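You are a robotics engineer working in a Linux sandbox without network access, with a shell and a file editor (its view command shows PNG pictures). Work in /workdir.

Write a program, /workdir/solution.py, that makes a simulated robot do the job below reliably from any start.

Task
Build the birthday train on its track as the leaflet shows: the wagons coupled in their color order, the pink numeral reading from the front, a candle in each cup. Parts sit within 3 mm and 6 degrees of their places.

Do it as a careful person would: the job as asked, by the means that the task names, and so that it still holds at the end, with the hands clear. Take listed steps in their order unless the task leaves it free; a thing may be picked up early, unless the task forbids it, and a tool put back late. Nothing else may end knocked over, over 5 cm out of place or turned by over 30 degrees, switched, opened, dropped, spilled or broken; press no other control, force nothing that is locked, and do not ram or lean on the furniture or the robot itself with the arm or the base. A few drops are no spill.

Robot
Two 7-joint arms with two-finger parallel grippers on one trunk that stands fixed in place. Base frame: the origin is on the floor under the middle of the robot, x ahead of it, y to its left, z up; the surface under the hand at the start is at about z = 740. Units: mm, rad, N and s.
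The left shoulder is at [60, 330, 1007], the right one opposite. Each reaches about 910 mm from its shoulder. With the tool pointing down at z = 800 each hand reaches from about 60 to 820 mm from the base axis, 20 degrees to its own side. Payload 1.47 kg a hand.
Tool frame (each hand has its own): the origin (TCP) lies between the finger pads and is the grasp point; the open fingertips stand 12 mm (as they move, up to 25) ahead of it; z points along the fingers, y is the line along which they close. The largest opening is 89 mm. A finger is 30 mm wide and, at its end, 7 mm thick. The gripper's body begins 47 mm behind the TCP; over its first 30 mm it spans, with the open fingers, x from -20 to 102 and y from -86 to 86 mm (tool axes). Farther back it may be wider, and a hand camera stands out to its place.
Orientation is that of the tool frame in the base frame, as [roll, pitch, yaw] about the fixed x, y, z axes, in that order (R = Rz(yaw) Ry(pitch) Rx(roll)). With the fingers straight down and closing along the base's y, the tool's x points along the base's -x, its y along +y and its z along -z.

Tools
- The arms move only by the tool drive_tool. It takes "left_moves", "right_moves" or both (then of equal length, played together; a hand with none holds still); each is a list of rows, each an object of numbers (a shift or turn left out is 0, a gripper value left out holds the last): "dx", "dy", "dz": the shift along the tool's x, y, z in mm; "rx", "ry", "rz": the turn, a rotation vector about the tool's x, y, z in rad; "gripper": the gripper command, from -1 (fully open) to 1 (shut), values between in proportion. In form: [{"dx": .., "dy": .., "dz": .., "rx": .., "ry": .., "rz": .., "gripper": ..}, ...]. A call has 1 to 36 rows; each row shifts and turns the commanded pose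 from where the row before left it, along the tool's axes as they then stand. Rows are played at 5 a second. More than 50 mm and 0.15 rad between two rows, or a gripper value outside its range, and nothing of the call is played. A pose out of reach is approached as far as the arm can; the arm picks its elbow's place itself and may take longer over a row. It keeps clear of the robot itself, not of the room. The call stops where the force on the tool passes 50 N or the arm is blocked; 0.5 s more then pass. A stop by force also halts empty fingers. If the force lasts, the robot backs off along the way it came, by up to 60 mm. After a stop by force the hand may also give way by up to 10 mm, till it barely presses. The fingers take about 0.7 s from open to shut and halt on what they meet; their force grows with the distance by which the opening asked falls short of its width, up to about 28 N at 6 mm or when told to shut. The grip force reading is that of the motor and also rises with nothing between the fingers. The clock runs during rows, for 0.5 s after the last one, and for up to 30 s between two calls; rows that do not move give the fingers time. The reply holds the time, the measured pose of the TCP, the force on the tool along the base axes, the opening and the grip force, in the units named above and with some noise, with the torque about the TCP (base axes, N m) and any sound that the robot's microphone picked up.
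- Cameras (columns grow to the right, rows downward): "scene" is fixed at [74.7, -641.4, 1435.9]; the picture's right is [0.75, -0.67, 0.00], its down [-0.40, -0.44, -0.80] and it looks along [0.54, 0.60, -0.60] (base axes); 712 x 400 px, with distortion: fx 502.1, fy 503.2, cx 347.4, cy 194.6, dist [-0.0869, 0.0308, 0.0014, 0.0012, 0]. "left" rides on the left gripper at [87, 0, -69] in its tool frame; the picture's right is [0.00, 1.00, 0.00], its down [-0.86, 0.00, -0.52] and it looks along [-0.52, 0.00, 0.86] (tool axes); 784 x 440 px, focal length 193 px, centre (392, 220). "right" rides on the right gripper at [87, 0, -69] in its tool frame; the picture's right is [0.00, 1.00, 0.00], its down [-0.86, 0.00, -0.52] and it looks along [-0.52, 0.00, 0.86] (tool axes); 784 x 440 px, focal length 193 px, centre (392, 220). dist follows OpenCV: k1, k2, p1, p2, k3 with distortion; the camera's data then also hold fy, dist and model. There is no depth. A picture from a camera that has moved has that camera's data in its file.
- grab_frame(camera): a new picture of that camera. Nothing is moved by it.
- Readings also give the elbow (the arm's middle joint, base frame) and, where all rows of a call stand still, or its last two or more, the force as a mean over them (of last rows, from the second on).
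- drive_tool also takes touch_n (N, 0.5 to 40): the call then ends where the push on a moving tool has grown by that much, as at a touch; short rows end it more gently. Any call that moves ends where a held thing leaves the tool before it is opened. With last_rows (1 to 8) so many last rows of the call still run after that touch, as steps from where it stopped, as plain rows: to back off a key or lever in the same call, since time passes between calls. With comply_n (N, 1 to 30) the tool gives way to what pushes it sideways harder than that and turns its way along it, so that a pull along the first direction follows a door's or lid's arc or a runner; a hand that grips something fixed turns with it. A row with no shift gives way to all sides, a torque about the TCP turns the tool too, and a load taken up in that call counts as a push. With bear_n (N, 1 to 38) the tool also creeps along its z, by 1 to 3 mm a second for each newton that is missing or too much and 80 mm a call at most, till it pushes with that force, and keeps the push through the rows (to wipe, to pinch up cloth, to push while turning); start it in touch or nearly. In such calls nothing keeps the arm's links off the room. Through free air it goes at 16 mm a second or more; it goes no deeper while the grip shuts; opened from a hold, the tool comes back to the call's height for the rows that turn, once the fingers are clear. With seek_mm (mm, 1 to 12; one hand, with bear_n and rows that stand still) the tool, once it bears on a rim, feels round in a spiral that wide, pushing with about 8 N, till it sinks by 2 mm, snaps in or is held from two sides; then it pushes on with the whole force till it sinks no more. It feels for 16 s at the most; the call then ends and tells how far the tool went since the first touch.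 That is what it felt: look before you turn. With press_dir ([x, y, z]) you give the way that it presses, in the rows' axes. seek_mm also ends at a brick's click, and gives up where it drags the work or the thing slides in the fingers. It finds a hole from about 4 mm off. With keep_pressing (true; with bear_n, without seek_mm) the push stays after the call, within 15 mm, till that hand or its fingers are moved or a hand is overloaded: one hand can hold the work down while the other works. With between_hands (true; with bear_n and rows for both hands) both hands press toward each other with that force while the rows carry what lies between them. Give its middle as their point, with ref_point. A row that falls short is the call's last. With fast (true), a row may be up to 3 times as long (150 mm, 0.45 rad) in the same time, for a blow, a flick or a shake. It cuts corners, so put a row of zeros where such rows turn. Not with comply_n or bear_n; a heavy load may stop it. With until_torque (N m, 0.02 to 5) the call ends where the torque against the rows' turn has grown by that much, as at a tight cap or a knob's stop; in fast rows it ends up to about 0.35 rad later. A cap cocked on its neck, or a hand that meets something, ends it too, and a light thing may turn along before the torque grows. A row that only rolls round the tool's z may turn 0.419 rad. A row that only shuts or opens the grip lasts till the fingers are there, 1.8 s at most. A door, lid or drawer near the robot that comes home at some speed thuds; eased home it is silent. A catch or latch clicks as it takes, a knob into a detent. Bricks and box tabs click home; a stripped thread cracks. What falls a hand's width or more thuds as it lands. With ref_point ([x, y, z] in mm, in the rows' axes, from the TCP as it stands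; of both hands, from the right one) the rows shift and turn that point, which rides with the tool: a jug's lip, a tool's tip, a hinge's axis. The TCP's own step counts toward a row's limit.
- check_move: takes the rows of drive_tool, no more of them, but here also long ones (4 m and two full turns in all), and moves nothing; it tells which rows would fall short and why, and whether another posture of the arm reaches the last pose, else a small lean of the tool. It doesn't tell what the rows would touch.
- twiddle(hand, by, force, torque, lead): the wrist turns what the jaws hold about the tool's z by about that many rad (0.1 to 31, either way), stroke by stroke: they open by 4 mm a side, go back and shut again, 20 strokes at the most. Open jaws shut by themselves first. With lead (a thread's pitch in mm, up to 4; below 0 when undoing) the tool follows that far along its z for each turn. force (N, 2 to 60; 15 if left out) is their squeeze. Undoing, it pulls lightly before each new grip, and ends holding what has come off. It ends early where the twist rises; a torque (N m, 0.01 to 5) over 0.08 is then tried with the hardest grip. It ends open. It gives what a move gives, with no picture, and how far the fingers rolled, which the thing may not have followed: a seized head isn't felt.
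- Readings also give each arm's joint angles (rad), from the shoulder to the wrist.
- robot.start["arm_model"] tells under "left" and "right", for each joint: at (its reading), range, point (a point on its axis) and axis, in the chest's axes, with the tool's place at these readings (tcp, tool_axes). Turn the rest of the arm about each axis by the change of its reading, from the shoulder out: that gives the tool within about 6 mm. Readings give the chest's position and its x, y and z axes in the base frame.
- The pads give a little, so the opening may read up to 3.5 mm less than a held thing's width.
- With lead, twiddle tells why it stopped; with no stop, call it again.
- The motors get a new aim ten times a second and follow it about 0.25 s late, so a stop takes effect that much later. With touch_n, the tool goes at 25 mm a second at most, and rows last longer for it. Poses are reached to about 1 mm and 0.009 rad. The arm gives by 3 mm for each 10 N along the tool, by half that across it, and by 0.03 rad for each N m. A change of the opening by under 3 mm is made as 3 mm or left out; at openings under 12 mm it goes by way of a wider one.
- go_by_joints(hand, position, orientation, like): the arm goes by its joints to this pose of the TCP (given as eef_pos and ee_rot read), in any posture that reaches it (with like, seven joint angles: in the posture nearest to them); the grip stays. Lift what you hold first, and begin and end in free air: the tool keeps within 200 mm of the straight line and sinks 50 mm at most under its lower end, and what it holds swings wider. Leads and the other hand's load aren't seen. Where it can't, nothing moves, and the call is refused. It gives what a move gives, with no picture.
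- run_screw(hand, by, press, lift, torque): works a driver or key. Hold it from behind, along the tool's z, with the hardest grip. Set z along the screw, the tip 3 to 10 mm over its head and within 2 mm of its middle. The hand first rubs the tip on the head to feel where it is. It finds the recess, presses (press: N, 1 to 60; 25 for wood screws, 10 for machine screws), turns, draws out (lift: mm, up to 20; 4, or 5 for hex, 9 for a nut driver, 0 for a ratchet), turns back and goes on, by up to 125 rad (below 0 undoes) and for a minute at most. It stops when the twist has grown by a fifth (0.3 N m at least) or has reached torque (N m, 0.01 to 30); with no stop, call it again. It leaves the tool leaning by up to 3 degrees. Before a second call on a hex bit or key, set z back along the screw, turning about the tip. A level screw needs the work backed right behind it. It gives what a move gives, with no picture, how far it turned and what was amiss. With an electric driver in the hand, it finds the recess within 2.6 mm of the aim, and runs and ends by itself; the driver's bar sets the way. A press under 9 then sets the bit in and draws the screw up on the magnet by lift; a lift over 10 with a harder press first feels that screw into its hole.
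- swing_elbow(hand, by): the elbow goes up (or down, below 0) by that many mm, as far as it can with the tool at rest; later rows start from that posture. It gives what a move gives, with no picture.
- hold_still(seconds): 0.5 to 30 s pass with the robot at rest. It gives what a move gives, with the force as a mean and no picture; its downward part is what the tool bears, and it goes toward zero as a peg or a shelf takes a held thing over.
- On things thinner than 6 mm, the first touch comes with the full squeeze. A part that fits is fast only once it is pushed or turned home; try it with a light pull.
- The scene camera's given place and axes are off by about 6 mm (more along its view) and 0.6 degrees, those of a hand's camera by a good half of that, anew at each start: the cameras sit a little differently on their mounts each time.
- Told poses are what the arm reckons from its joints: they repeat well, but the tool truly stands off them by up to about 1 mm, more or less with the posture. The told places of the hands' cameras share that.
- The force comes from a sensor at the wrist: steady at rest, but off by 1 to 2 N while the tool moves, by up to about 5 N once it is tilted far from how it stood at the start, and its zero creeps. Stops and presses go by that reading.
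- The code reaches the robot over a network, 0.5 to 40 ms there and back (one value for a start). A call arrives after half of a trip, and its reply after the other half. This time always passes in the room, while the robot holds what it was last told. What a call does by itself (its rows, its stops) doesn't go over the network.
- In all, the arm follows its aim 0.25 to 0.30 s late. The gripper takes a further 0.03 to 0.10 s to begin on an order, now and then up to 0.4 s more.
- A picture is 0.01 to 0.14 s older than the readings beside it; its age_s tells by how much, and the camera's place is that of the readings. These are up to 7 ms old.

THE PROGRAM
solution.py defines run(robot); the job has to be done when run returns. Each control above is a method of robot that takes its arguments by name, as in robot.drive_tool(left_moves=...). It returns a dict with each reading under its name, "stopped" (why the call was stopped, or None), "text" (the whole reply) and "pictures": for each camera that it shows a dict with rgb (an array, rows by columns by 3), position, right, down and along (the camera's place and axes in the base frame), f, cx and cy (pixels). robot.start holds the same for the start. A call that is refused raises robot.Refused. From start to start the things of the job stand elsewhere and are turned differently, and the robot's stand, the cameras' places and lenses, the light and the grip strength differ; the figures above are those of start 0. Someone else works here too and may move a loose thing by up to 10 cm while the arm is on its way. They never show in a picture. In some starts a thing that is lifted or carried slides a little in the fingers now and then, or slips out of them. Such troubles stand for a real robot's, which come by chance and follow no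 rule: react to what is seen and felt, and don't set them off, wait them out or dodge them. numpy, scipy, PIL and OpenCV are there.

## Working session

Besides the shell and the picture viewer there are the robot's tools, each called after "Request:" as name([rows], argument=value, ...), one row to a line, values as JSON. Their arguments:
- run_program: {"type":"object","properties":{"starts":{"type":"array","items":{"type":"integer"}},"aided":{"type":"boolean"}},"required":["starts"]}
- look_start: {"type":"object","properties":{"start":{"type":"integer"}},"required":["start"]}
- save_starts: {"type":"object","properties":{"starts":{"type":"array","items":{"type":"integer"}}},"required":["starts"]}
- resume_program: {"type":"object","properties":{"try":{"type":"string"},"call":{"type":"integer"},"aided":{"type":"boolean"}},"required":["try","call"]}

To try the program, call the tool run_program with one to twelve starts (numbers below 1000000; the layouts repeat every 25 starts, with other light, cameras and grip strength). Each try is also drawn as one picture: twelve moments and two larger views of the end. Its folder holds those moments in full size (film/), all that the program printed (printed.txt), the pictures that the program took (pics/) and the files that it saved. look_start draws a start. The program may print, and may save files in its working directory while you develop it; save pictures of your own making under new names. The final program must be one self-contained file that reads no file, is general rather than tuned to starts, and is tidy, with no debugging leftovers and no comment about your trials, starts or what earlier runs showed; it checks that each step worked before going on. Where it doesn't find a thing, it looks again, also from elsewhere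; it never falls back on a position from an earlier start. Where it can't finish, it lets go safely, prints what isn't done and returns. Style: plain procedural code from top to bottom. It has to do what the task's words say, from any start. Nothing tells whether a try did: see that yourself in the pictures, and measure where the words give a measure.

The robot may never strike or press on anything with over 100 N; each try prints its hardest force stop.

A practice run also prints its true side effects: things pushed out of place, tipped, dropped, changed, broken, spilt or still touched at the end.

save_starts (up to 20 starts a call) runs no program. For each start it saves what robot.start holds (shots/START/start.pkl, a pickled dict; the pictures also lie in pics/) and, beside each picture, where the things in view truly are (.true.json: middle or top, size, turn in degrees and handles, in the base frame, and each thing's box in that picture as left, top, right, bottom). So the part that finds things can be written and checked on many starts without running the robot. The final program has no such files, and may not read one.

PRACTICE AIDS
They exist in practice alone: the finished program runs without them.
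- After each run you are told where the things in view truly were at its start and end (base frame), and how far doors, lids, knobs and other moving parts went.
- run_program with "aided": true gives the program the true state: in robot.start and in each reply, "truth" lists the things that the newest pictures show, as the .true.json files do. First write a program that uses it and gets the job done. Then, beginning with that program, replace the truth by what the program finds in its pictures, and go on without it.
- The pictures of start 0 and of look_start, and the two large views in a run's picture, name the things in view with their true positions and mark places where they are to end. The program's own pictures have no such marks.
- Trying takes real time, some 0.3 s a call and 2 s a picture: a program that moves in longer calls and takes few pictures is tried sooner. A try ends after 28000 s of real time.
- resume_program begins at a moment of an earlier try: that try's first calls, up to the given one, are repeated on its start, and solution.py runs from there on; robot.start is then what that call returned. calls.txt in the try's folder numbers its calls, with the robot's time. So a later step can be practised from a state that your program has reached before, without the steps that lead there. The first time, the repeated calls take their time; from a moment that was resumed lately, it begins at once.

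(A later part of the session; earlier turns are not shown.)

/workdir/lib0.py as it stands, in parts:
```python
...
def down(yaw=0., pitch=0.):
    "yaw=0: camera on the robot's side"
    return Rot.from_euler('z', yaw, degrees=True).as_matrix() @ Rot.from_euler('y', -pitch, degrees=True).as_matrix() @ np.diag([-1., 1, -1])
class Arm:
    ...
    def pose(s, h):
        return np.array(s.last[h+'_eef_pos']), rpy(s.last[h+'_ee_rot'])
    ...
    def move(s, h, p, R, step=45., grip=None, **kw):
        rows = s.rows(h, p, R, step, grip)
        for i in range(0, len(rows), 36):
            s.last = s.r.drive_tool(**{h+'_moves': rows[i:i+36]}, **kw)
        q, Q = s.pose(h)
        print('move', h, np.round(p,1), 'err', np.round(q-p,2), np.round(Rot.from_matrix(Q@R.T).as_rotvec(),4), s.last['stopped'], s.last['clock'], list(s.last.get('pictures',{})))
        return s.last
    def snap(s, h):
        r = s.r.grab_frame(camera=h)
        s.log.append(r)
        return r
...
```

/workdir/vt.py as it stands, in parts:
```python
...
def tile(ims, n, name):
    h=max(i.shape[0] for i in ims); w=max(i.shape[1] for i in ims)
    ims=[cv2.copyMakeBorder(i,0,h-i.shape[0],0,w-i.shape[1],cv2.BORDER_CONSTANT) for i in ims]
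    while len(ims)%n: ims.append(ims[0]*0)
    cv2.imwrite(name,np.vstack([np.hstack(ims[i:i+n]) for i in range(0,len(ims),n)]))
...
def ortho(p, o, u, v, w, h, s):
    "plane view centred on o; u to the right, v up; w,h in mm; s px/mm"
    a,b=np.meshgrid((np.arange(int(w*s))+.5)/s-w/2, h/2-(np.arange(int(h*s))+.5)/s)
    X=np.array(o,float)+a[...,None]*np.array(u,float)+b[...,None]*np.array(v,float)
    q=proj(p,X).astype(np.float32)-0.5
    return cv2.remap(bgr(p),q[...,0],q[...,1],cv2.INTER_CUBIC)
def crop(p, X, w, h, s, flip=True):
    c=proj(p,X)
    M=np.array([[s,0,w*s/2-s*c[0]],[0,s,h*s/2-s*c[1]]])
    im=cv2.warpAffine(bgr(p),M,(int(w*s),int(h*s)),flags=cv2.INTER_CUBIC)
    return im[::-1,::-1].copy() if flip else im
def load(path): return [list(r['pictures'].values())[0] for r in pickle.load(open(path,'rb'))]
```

View /workdir/view/a.png

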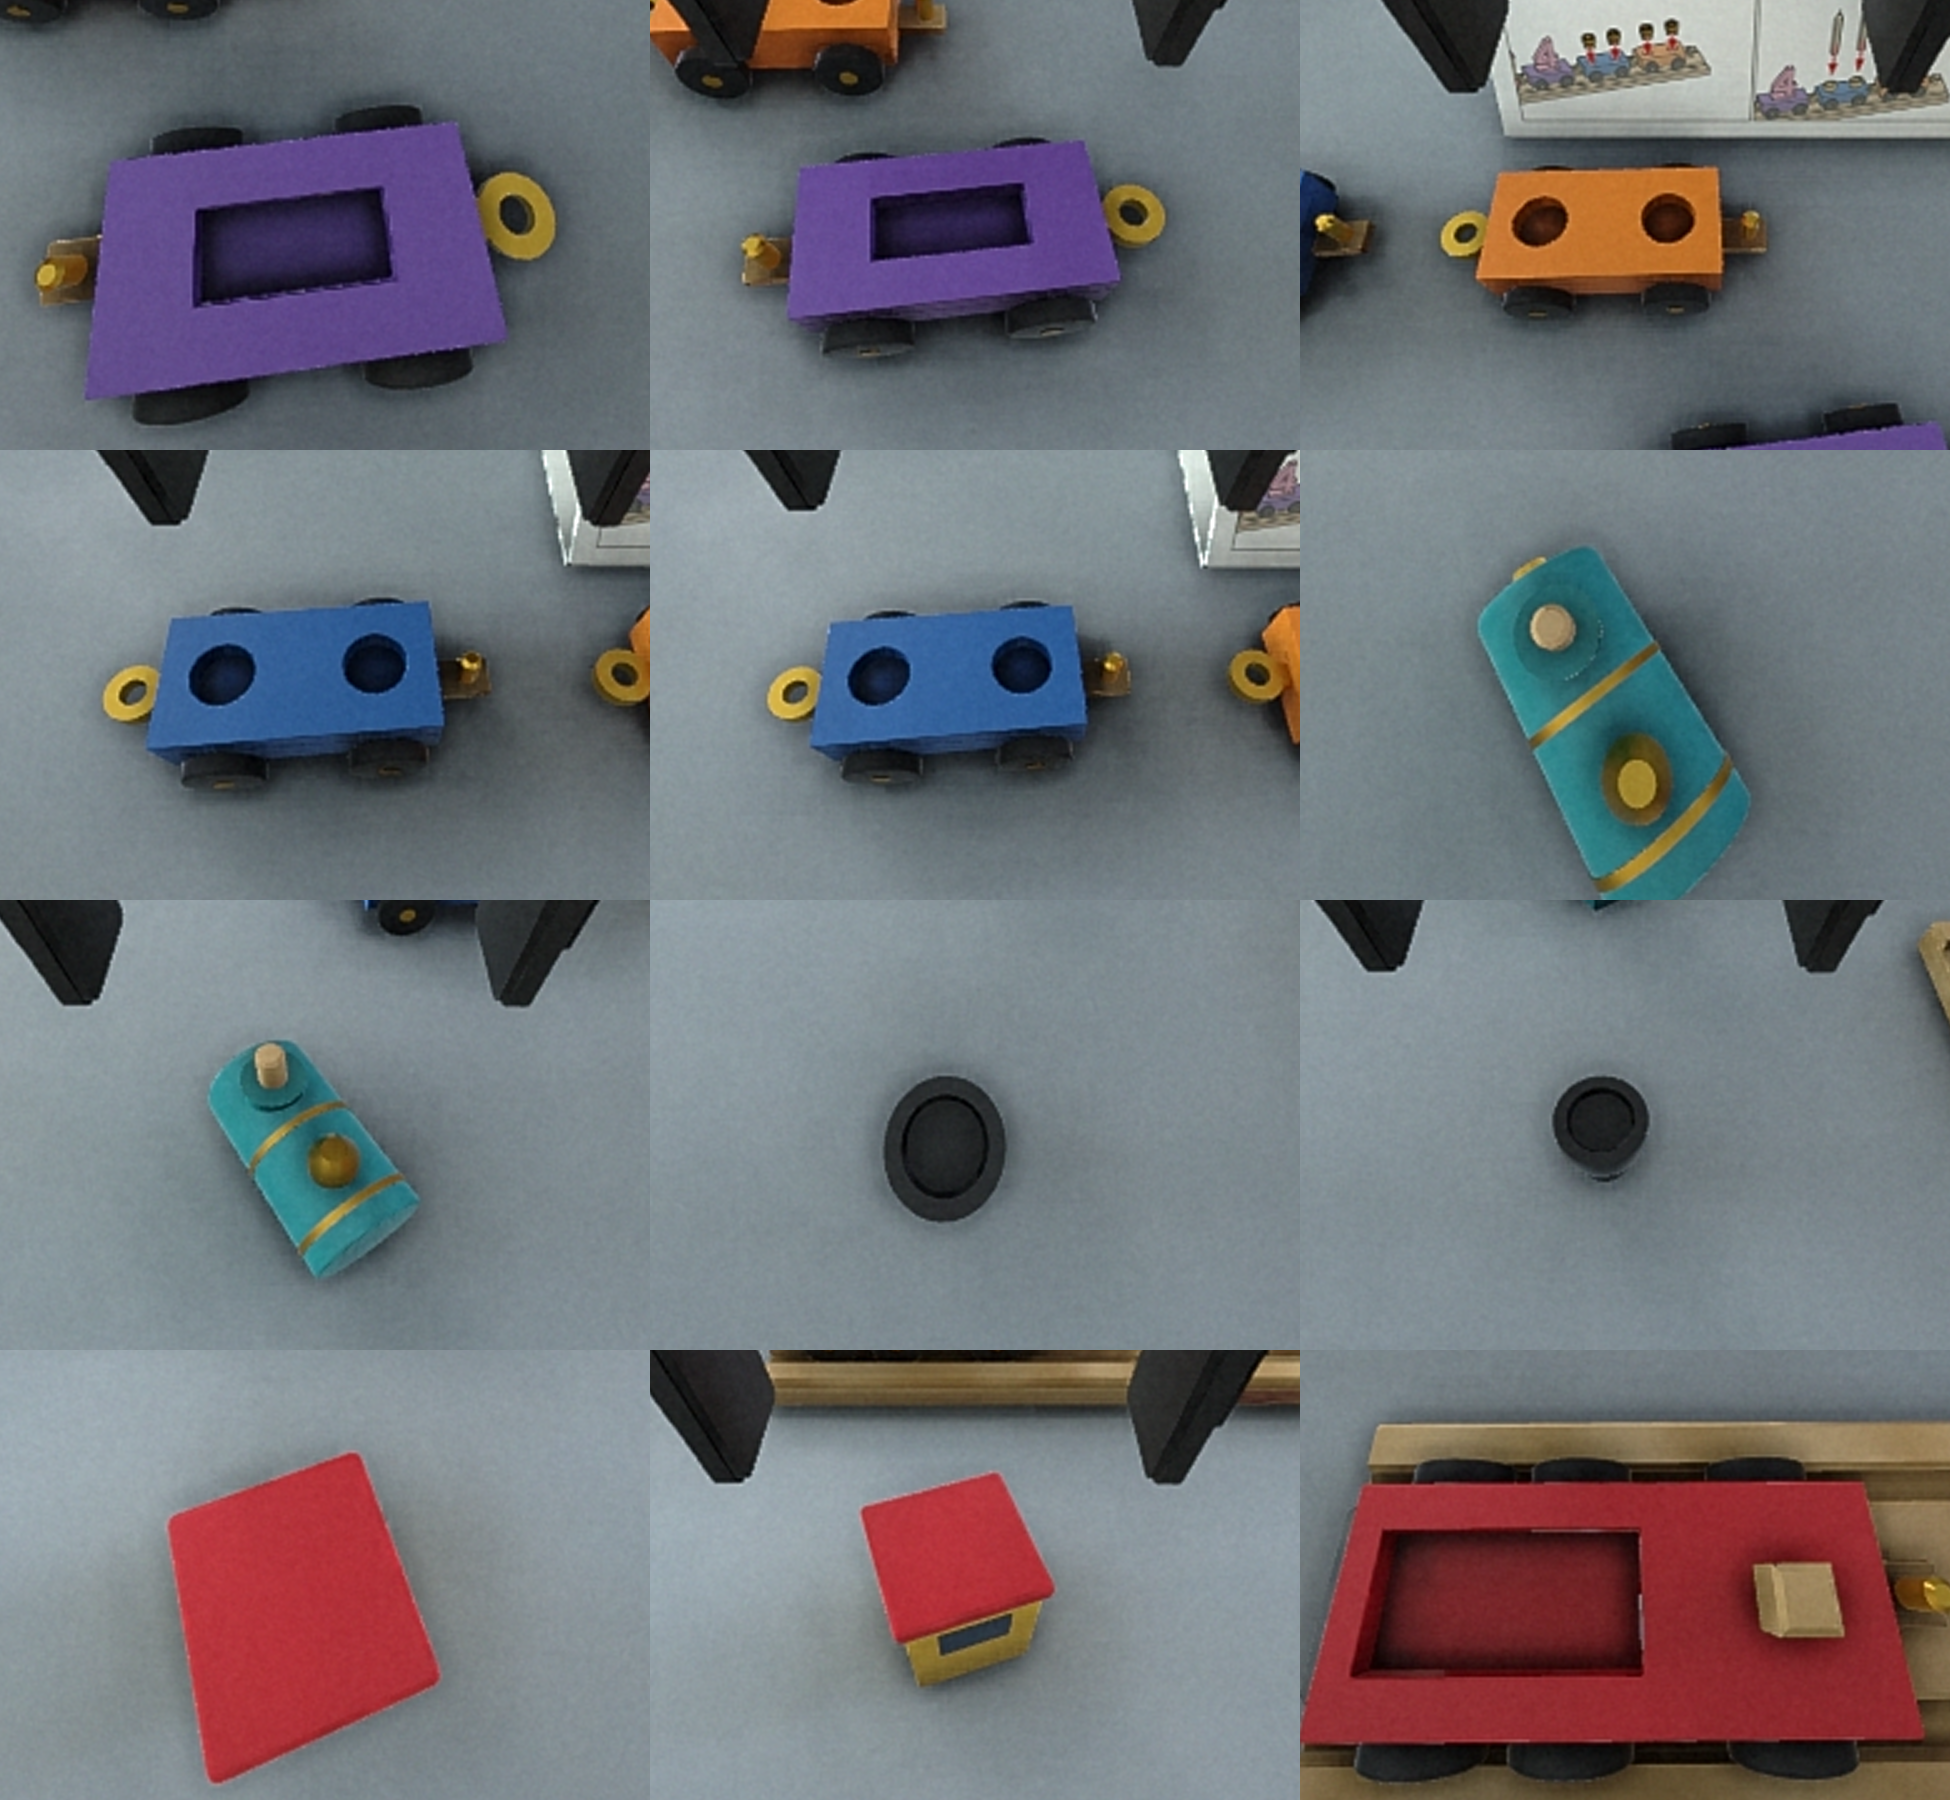

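View /workdir/view/b.png

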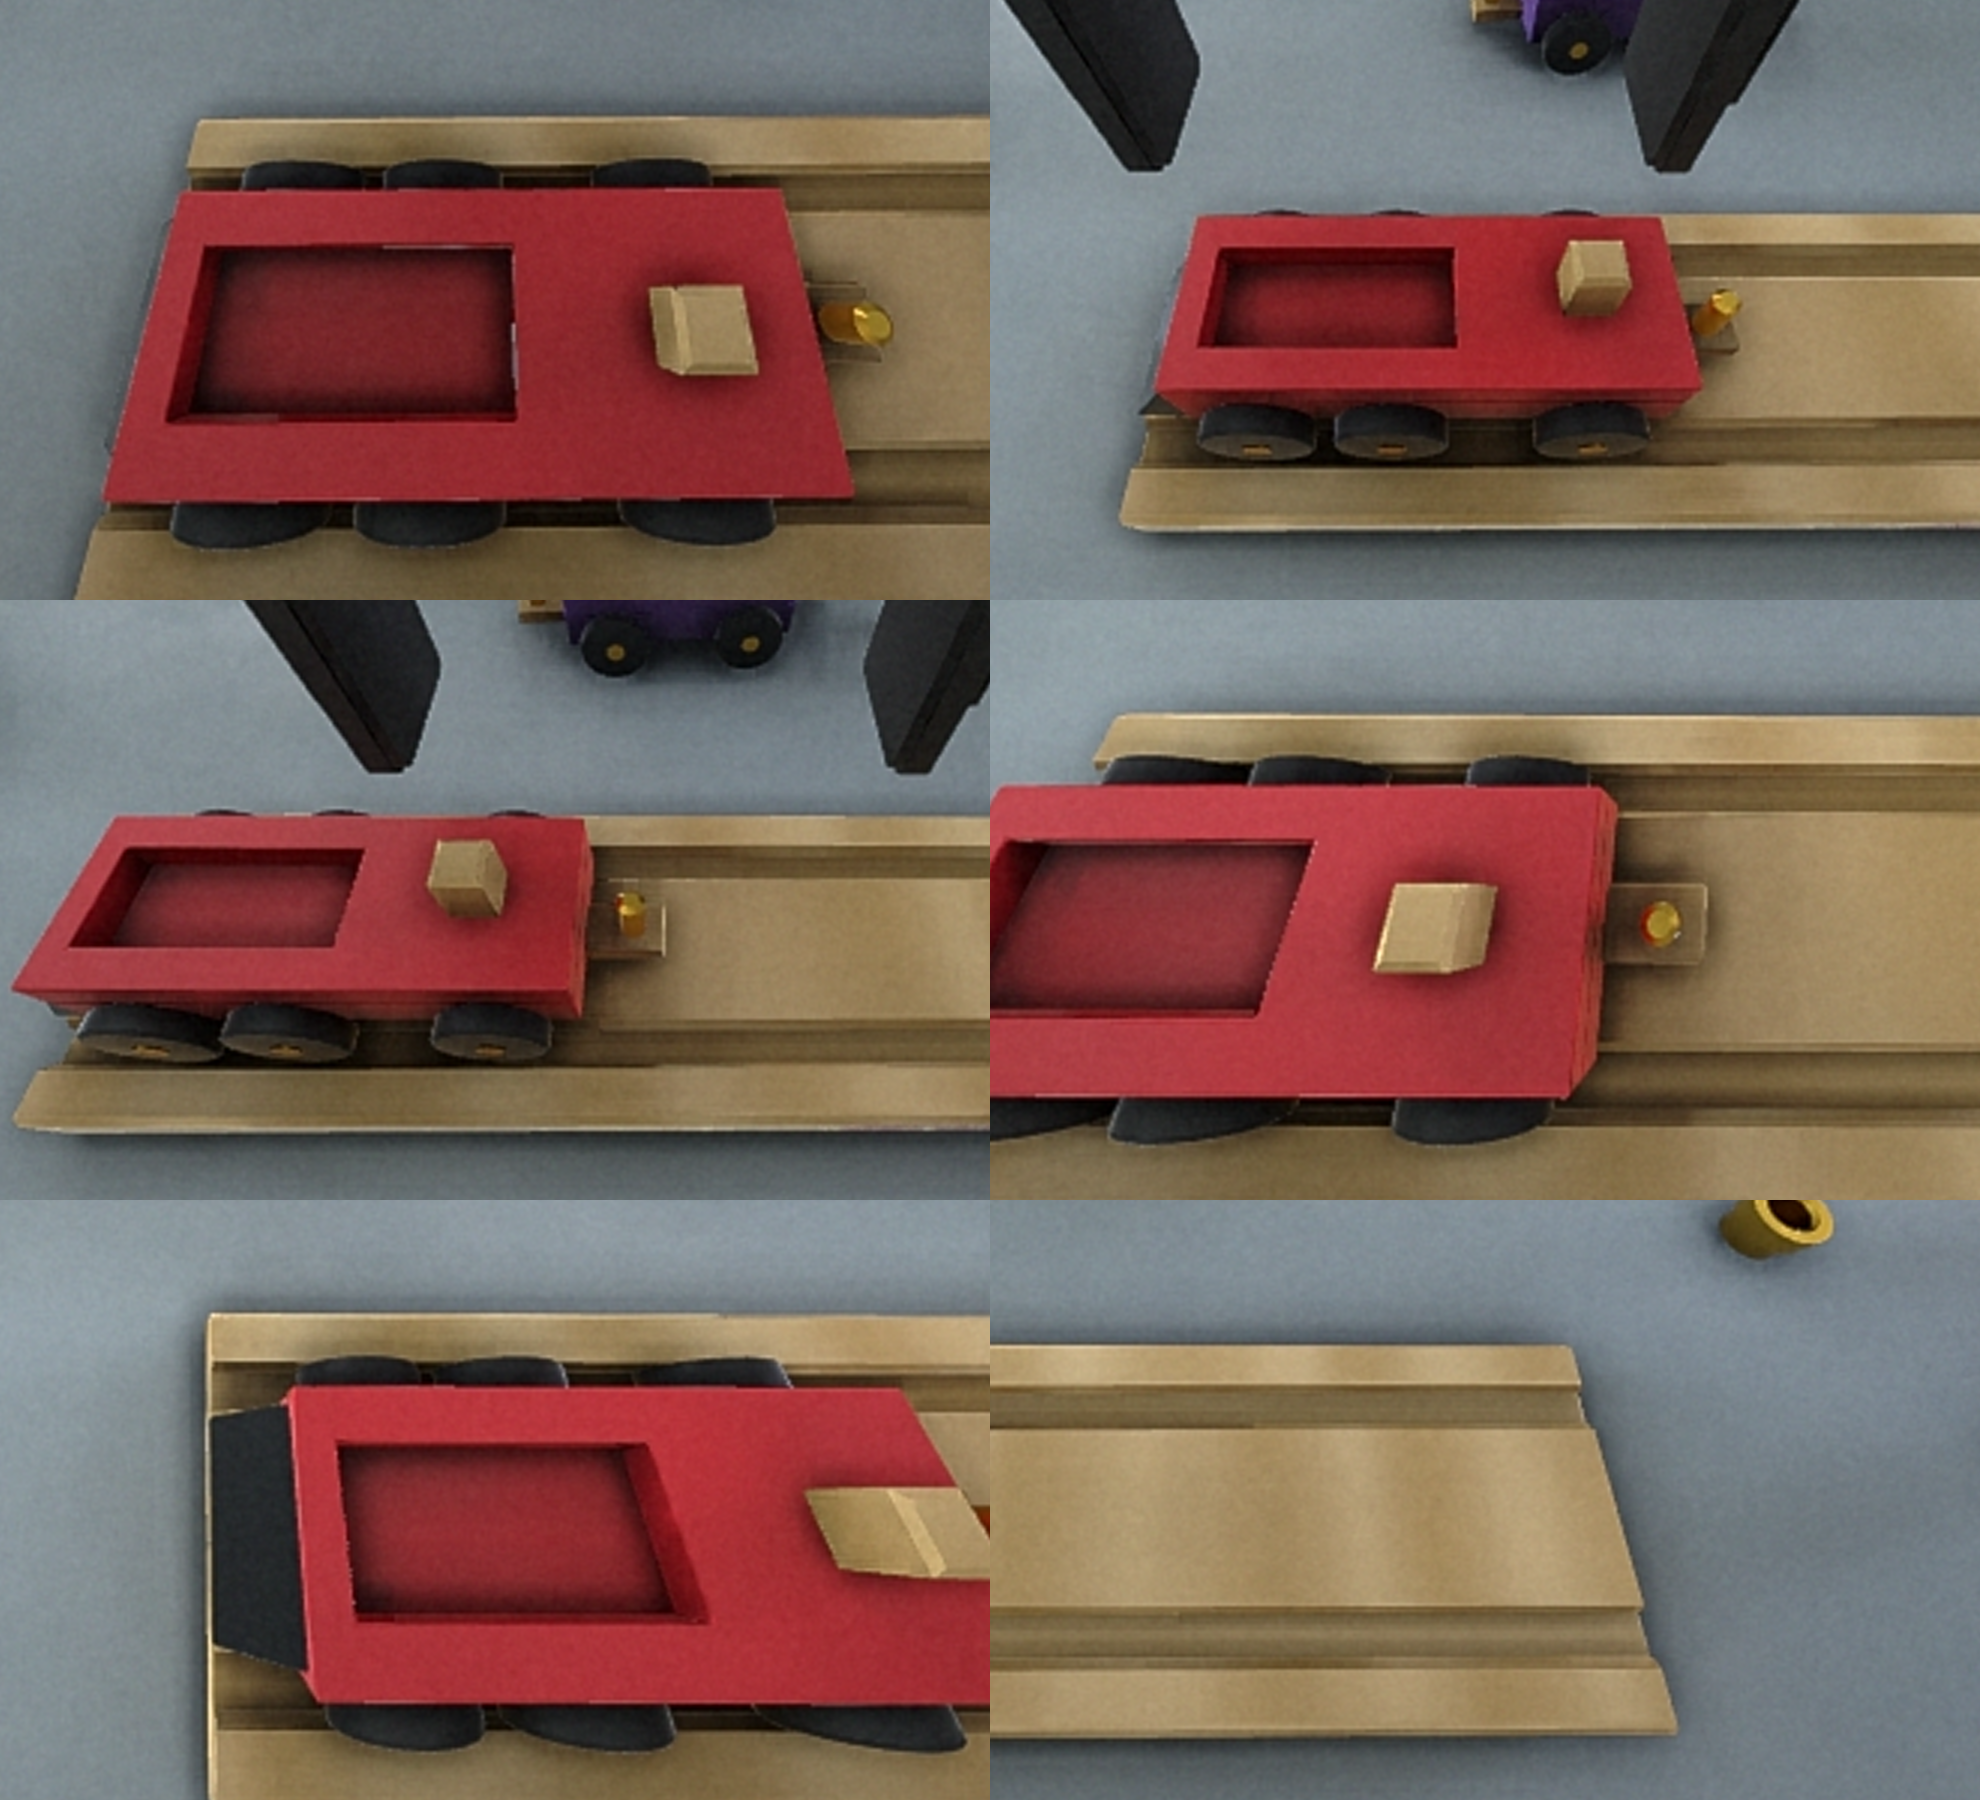

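```bash
cd /workdir; cat > solution.py <<'EOF'
import sys, os
sys.path.insert(0, '/workdir')
from lib0 import *
def orbit(a, h, c, views, zsafe=860):
    for yaw, dist, z, pitch in views:
        R = down(yaw, pitch)
        u = np.array([np.cos(np.radians(yaw)), np.sin(np.radians(yaw)), 0])
        p = np.array([c[0], c[1], z]) - dist*u
        q,Q = a.pose(h)
        a.move(h, [q[0],q[1],zsafe], Q)
        a.move(h, [p[0],p[1],zsafe], R)
        a.move(h, p, R); a.snap(h)
def run(robot):
    a = Arm(robot)
    a.move('right', [400,-400,1000], down())
    # chassis from many sides
    orbit(a,'left',(528,270),[(0,-87,830,0),(0,0,820,0),(-45,-40,830,0),(-90,-60,830,0),(-135,-30,830,0),(-175,-60,830,0),(-90,0,830,20),(0,0,820,30),(45,-50,830,0),(90,-40,830,0),(0,-60,900,0),(0,-120,850,-20)])
    orbit(a,'left',(387,248),[(19,10,800,30),(-71,10,800,30),(-161,10,830,10),(-71,10,830,0),(19,10,830,0),(109,10,800,30)])
    orbit(a,'left',(481,456),[(0,10,795,35)])
    orbit(a,'left',(616,468),[(-56,10,810,25),(34,10,820,15)])
    orbit(a,'left',(751,406),[(5,10,800,25)])
    a.move('left', [500,400,900], down())
    a.move('left', [400,400,1000], down())
    orbit(a,'right',(612,-371),[(0,-87,850,0),(24,10,820,20),(114,20,820,25),(-66,20,820,25),(114,0,840,0)])
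    orbit(a,'right',(547,-270),[(0,-87,815,0),(0,0,790,35),(0,0,790,0)])
    orbit(a,'right',(720,-200),[(-20,-60,850,0),(-20,20,840,0),(-20,20,830,25)])
    pickle.dump(a.log, open('log.pkl','wb'))
EOF
```

```text
(no output)
```

Request:
run_program(starts=[0])

```text
start 0: the program ran to its end; ended at 121 s after 135 calls; force stops 0; side effects: none; picture: runs/006_start0/film.png
truly, at the start (base frame, mm): train track middle [528.0, 102.0, 768.0], turned -90.0 degrees; engine boiler middle [616.0, 468.0, 767.0], turned -146.0 degrees; smoke stack middle [481.0, 456.0, 755.0], turned -81.0 degrees; engine cab middle [387.0, 248.0, 763.0], turned -161.0 degrees; purple wagon middle [669.0, 193.0, 755.0], turned 96.0 degrees; blue wagon middle [751.0, 406.0, 755.0], turned -85.0 degrees; orange wagon middle [755.0, 257.0, 755.0], turned -88.0 degrees; number four middle [612.0, -371.0, 772.0], turned 24.0 degrees; candle cup middle [732.0, -25.0, 750.0], turned -101.0 degrees; birthday candle middle [753.0, -105.0, 781.0], turned -110.0 degrees; candle cup middle [671.0, -6.0, 750.0], turned -74.0 degrees; birthday candle middle [737.0, -153.0, 781.0], turned -110.0 degrees; candle cup middle [609.0, -206.0, 750.0], turned -95.0 degrees; birthday candle middle [720.0, -200.0, 781.0], turned -110.0 degrees; candle cup middle [547.0, -270.0, 750.0], turned -71.0 degrees; birthday candle middle [703.0, -247.0, 781.0], turned -110.0 degrees
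truly, at the end (base frame, mm): train track middle [528.0, 102.0, 768.0], turned -90.0 degrees; engine boiler middle [616.0, 468.0, 767.0], turned -146.0 degrees; smoke stack middle [481.0, 456.0, 755.0], turned -81.0 degrees; engine cab middle [387.0, 248.0, 763.0], turned -161.0 degrees; purple wagon middle [669.0, 193.0, 755.0], turned 96.0 degrees; blue wagon middle [751.0, 406.0, 755.0], turned -85.0 degrees; orange wagon middle [755.0, 257.0, 755.0], turned -88.0 degrees; number four middle [612.0, -371.0, 772.0], turned 24.0 degrees; candle cup middle [732.0, -25.0, 750.0], turned -101.0 degrees; birthday candle middle [753.0, -105.0, 781.0], turned -110.0 degrees; candle cup middle [671.0, -6.0, 750.0], turned -74.0 degrees; birthday candle middle [737.0, -153.0, 781.0], turned -110.0 degrees; candle cup middle [609.0, -206.0, 750.0], turned -95.0 degrees; birthday candle middle [720.0, -200.0, 781.0], turned -110.0 degrees; birthday candle middle [703.0, -247.0, 781.0], turned -110.0 degrees; candle block middle [728.0, -176.0, 751.0], turned -110.0 degrees
88.9 []
move right [ 603.4 -374.5  860. ] err [-0.6 -0.4 -0.9] [-0.0017 -0.0008 -0.0007] None 89.9 []
move right [ 620.1 -389.3  860. ] err [-15.13  11.77  -0.2 ] [-0.08    0.0377 -1.4254] None 90.9 []
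move right [ 620.1 -389.3  820. ] err [-15.13  12.77  39.2 ] [-0.0801  0.0373 -1.4164] None 91.6 []
move right [ 605.  -376.5  860. ] err [0.2 0.  0.7] [-0.0016 -0.001  -0.0007] None 92.4 []
move right [ 603.9 -352.7  860. ] err [-0.37 -0.57 -0.5 ] [-0.0047  0.0015 -0.0072] None 95.6 []
move right [ 603.9 -352.7  820. ] err [0.23 0.93 0.1 ] [ 0.0016 -0.0028  0.0018] None 96.4 []
move right [ 604.1 -351.8  860. ] err [-0.4 -1.3 -0.1] [ 0.0007 -0.0017  0.0018] None 97.2 []
move right [ 612. -371.  860.] err [-3.7  5.6 -0.9] [ 0.1166 -0.2581 -1.285 ] None 100.5 []
move right [ 612. -371.  840.] err [-3.7  5.8 19.1] [ 0.1168 -0.2571 -1.286 ] None 101.3 []
move right [ 608.3 -365.2  860. ] err [-0.1 -0.1 -0.2] [ 0.0007 -0.0008  0.    ] None 102.1 []
move right [ 634. -270.  860.] err [-0.4  0.3 -0.1] [-0.0066  0.005   0.0004] None 103.8 []
move right [ 634. -270.  815.] err [1.1 0.4 1.1] [ 0.0004 -0.004   0.0016] None 104.6 []
move right [ 635.1 -269.6  860. ] err [-0.2 -0.3 -0.7] [-0.      0.002  -0.0022] None 105.4 []
move right [ 547. -270.  860.] err [-0.2 -0.4 -1. ] [ 0.0013 -0.0051  0.0045] None 106.9 []
move right [ 547. -270.  790.] err [-0.6  0.8  0.3] [0.0013 0.0019 0.0003] None 107.9 []
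move right [ 546.4 -269.2  860. ] err [ 0.2 -0.6  0.5] [0. 0. 0.] None 108.9 []
move right [ 547. -270.  860.] err [0.1 0.6 0. ] [-0.0004  0.002  -0.0006] None 110.5 []
move right [ 547. -270.  790.] err [-0.5  0.  -0.4] [-0.0016  0.     -0.0016] None 111.4 []
move right [ 546.5 -270.   860. ] err [ 0.  -0.8  0.2] [0. 0. 0.] None 112.4 []
move right [ 776.4 -220.5  860. ] err [-8.58 -1.28 -0.2 ] [ 0.0055 -0.0041  0.0125] None 114.5 []
move right [ 776.4 -220.5  850. ] err [-6.38 -1.68  4.7 ] [-0.0004 -0.0116  0.0035] None 115.3 []
move right [ 770.  -222.2  860. ] err [ 0.2 -0.5 -0.1] [0. 0. 0.] None 116.1 []
move right [ 701.2 -193.2  860. ] err [-0.21 -0.44  0.5 ] [ 0.0015 -0.0005  0.0015] None 117.3 []
move right [ 701.2 -193.2  840. ] err [0.19 1.16 0.  ] [ 0.0015 -0.0005  0.0035] None 118.1 []
move right [ 701.4 -192.   860. ] err [ 0.1 -0.1 -0.5] [0. 0. 0.] None 118.9 []
move right [ 701.2 -193.2  860. ] err [-0.51 -0.14  0.3 ] [ 0.0032  0.0045 -0.0049] None 120.4 []
move right [ 701.2 -193.2  830. ] err [ 0.19 -0.34  0.1 ] [-0.0026 -0.003   0.0048] None 121.3 []
```

```bash
cd /workdir; python3 -c "
from vt import *
P=load('runs/006_start0/log.pkl')
print(len(P))
X=[(387,248,763)]*6+[(481,456,755)]+[(616,468,767)]*2+[(751,406,755)]+[(612,-371,772)]*5+[(547,-270,750)]*3+[(720,-200,781)]*2
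S=[2.4]*6+[4.5]+[2.4]*2+[1.8]+[2.2]*5+[4.5]*3+[2.]*2
tile([crop(p,x,360/s,340/s,s) for p,x,s in zip(P[12:],X,S)],5,'view/a.png')
"; grep -v 'err \[ *-*[01]\.[0-9]* *-*[01]\.[0-9]* *-*[01]\.[0-9]* *\]' runs/006_start0/printed.txt
```

```text
33
move left [528. 210. 860.] err [22.9 26.4 -0.1] [-0.0014 -0.0022  0.6322] None 14.5 []
move left [528. 210. 830.] err [22.9 26.3 30. ] [-0.0014 -0.0022  0.6322] None 15.2 []
move left [506.8 248.8 860. ] err [ 44.11 -12.49  -0.1 ] [-0.0023 -0.0016  1.4176] None 16.8 []
move left [506.8 248.8 830. ] err [ 44.11 -12.49  30.  ] [-0.0023 -0.0016  1.4176] None 17.6 []
move left [468.2 264.8 860. ] err [ 82.67 -28.47   0.  ] [-3.0000e-03 -8.0000e-04  2.1157e+00] None 19.1 []
move left [468.2 264.8 830. ] err [ 82.67 -28.47  30.  ] [-3.0000e-03 -8.0000e-04  2.1157e+00] None 19.9 []
move left [528. 270. 860.] err [ 22.9 -33.7   0. ] [0.3359 0.1082 0.626 ] None 21.4 []
move left [528. 270. 830.] err [ 22.9 -33.7  30. ] [0.3359 0.1082 0.626 ] None 22.2 []
move left [383.7 257.5 860. ] err [-1.34 -4.16 -0.2 ] [-0.002   0.0065  0.3978] None 47.5 []
move left [383.7 257.5 800. ] err [-1.54 -4.16 57.8 ] [-0.002   0.0065  0.3978] None 48.3 []
move left [396.5 251.3 860. ] err [-13.16   1.74   0.  ] [-0.3841  0.1083  1.9416] None 49.9 []
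move left [396.5 251.3 830. ] err [-13.06   1.34  30.2 ] [-0.3836  0.1098  1.9393] None 50.6 []
move left [383.7 257.5 860. ] err [-0.44 -5.46  0.5 ] [-0.2641 -0.1493  0.2319] None 52.6 []
move left [383.7 257.5 830. ] err [-0.44 -5.76 25.7 ] [-0.2161 -0.1247  0.2043] None 53.4 []
move left [610.4 476.3 860. ] err [-83.51 -12.49  -0.1 ] [-0.0526 -0.1009  0.5847] None 70.0 []
move left [610.4 476.3 810. ] err [-83.81 -12.39  49.9 ] [-0.0538 -0.1025  0.5867] None 70.8 []
move right [ 620.1 -389.3  860. ] err [-15.13  11.77  -0.2 ] [-0.08    0.0377 -1.4254] None 90.9 []
move right [ 620.1 -389.3  820. ] err [-15.13  12.77  39.2 ] [-0.0801  0.0373 -1.4164] None 91.6 []
move right [ 612. -371.  860.] err [-3.7  5.6 -0.9] [ 0.1166 -0.2581 -1.285 ] None 100.5 []
move right [ 612. -371.  840.] err [-3.7  5.8 19.1] [ 0.1168 -0.2571 -1.286 ] None 101.3 []
move right [ 776.4 -220.5  860. ] err [-8.58 -1.28 -0.2 ] [ 0.0055 -0.0041  0.0125] None 114.5 []
move right [ 776.4 -220.5  850. ] err [-6.38 -1.68  4.7 ] [-0.0004 -0.0116  0.0035] None 115.3 []
```

View /workdir/view/a.png

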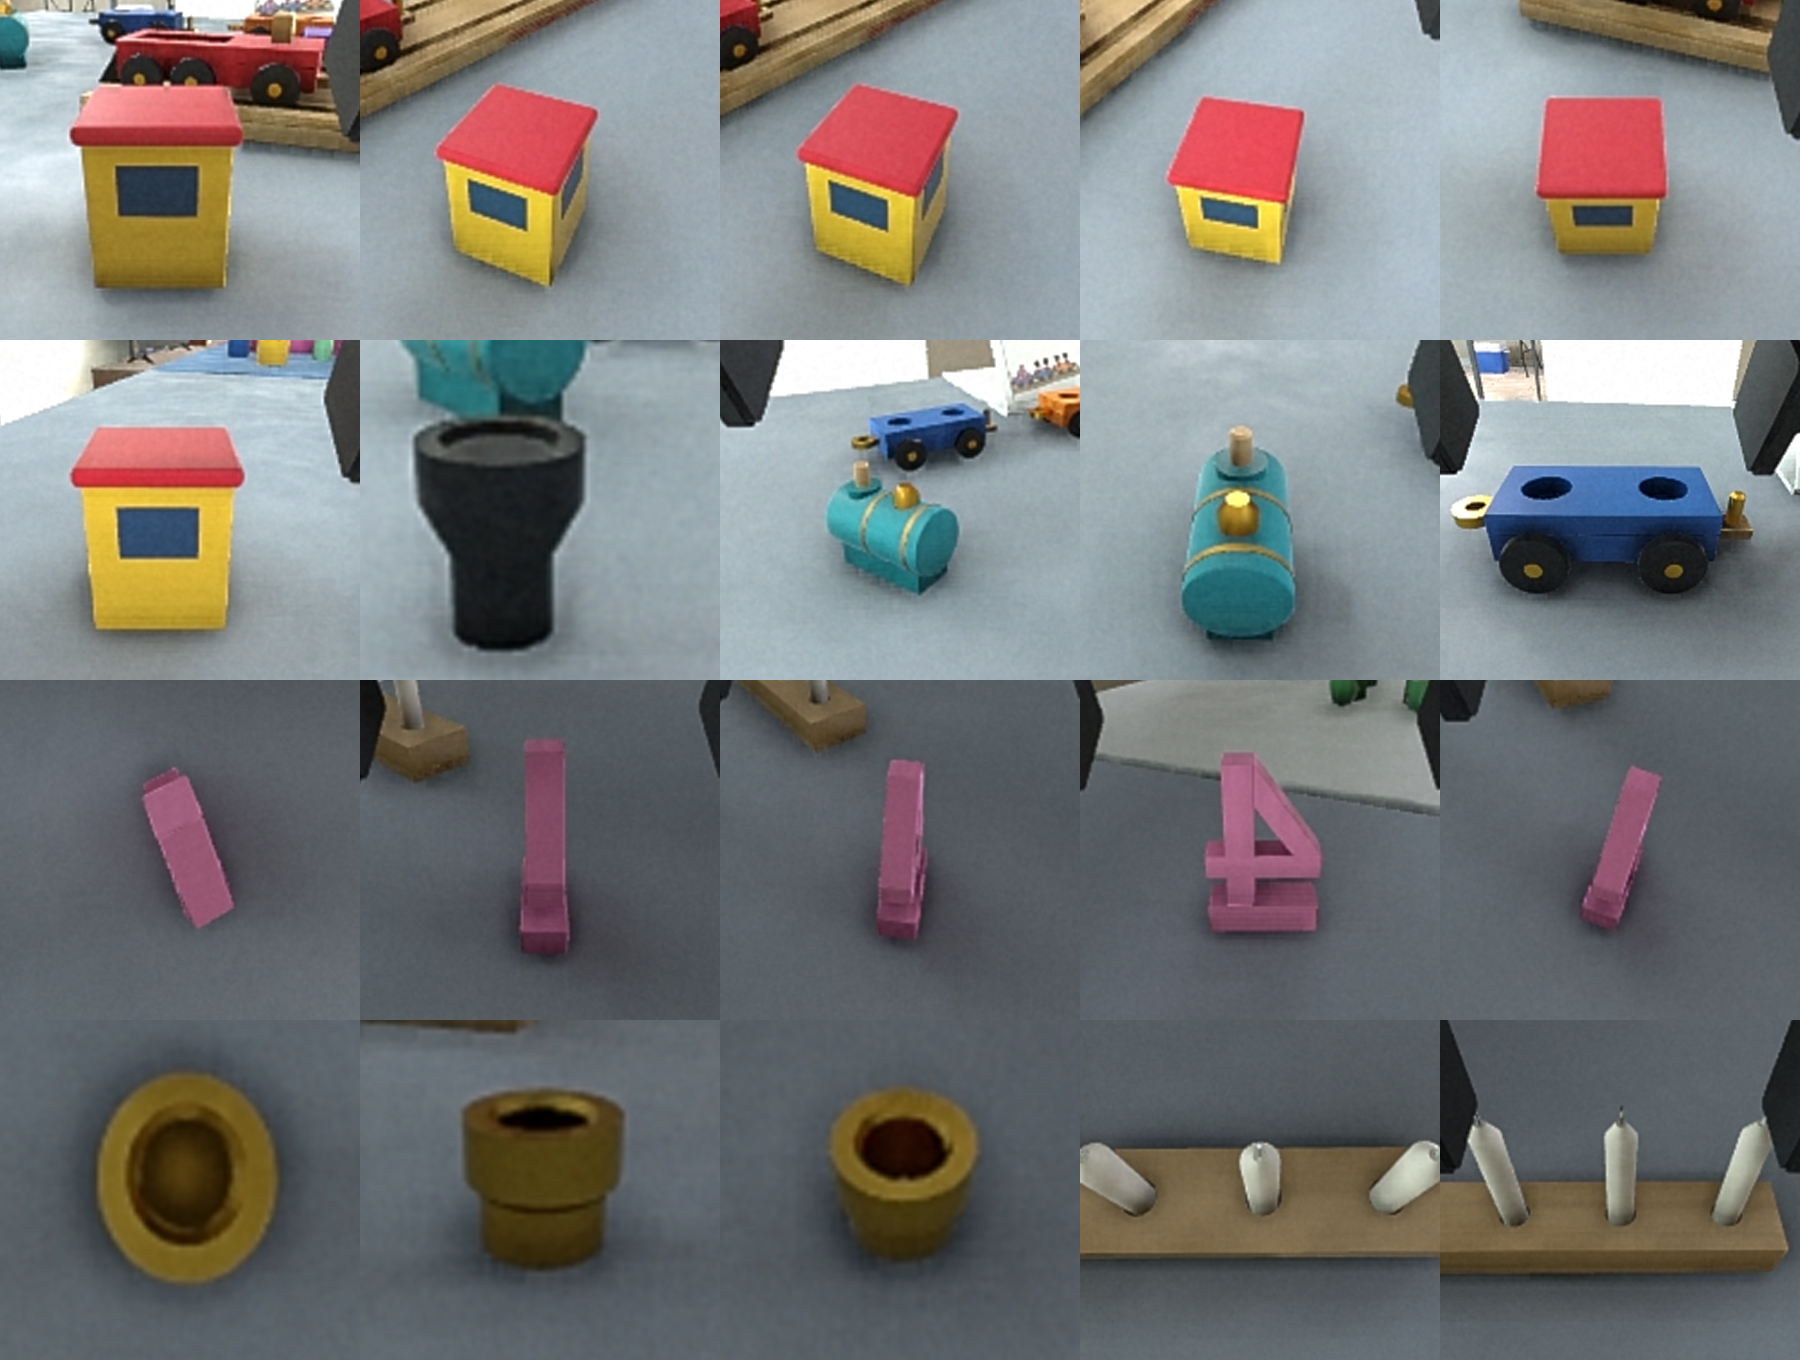

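```bash
cd /workdir; cat >> vt.py <<'EOF'
def grid(im, w, h, s, step=10):
    im=im.copy(); ov=im.copy()
    for a in range(-int(w/2)//step*step, int(w/2)+1, step):
        x=int(round((a+w/2)*s)); cv2.line(ov,(x,0),(x,im.shape[0]),(255,255,255),1)
    for b in range(-int(h/2)//step*step, int(h/2)+1, step):
        y=int(round((h/2-b)*s)); cv2.line(ov,(0,y),(im.shape[1],y),(255,255,255),1)
    im=cv2.addWeighted(im,.7,ov,.3,0)
    for a in range(-int(w/2)//step*step, int(w/2)+1, step):
        cv2.putText(im,str(a),(int((a+w/2)*s)+2,12),0,.38,(0,255,255),1)
    for b in range(-int(h/2)//step*step, int(h/2)+1, step):
        cv2.putText(im,str(b),(2,int((h/2-b)*s)-2),0,.38,(0,255,255),1)
    return im
def og(p,o,u,v,w,h,s): return grid(ortho(p,o,u,v,w,h,s),w,h,s)
def dirn(d): return np.array([np.cos(np.radians(d)),np.sin(np.radians(d)),0])
EOF
python3 -c "
from vt import *
P=load('runs/006_start0/log.pkl'); Q=load('runs/005_start0/log.pkl')
Z=[0,0,1]
ims=[og(Q[17],(528,272,780),dirn(-90),dirn(0),140,90,4.5),
og(P[7],(528-22,272,770),dirn(-90),Z,140,90,4.5),
og(Q[6],(669,193,770),dirn(96),dirn(186),140,90,4.5),
og(P[21],(751,406,770),dirn(-85),dirn(5),140,90,4.5),
og(P[21],np.array((751,406,770))-20*dirn(5),dirn(-85),Z,140,90,4.5),
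og(P[21],np.array((751,406,770)),dirn(-85),Z,140,90,4.5),
og(P[25],np.array((612,-371,770))+6*dirn(114),dirn(24),Z,140,90,4.5),
og(P[19],np.array((616,468,770)),dirn(-146),Z,140,90,4.5),
og(Q[22],(528,-92,750),dirn(-90),dirn(0),140,90,4.5),
]
tile(ims,3,'view/a.png')
"
```

```text
(no output)
```

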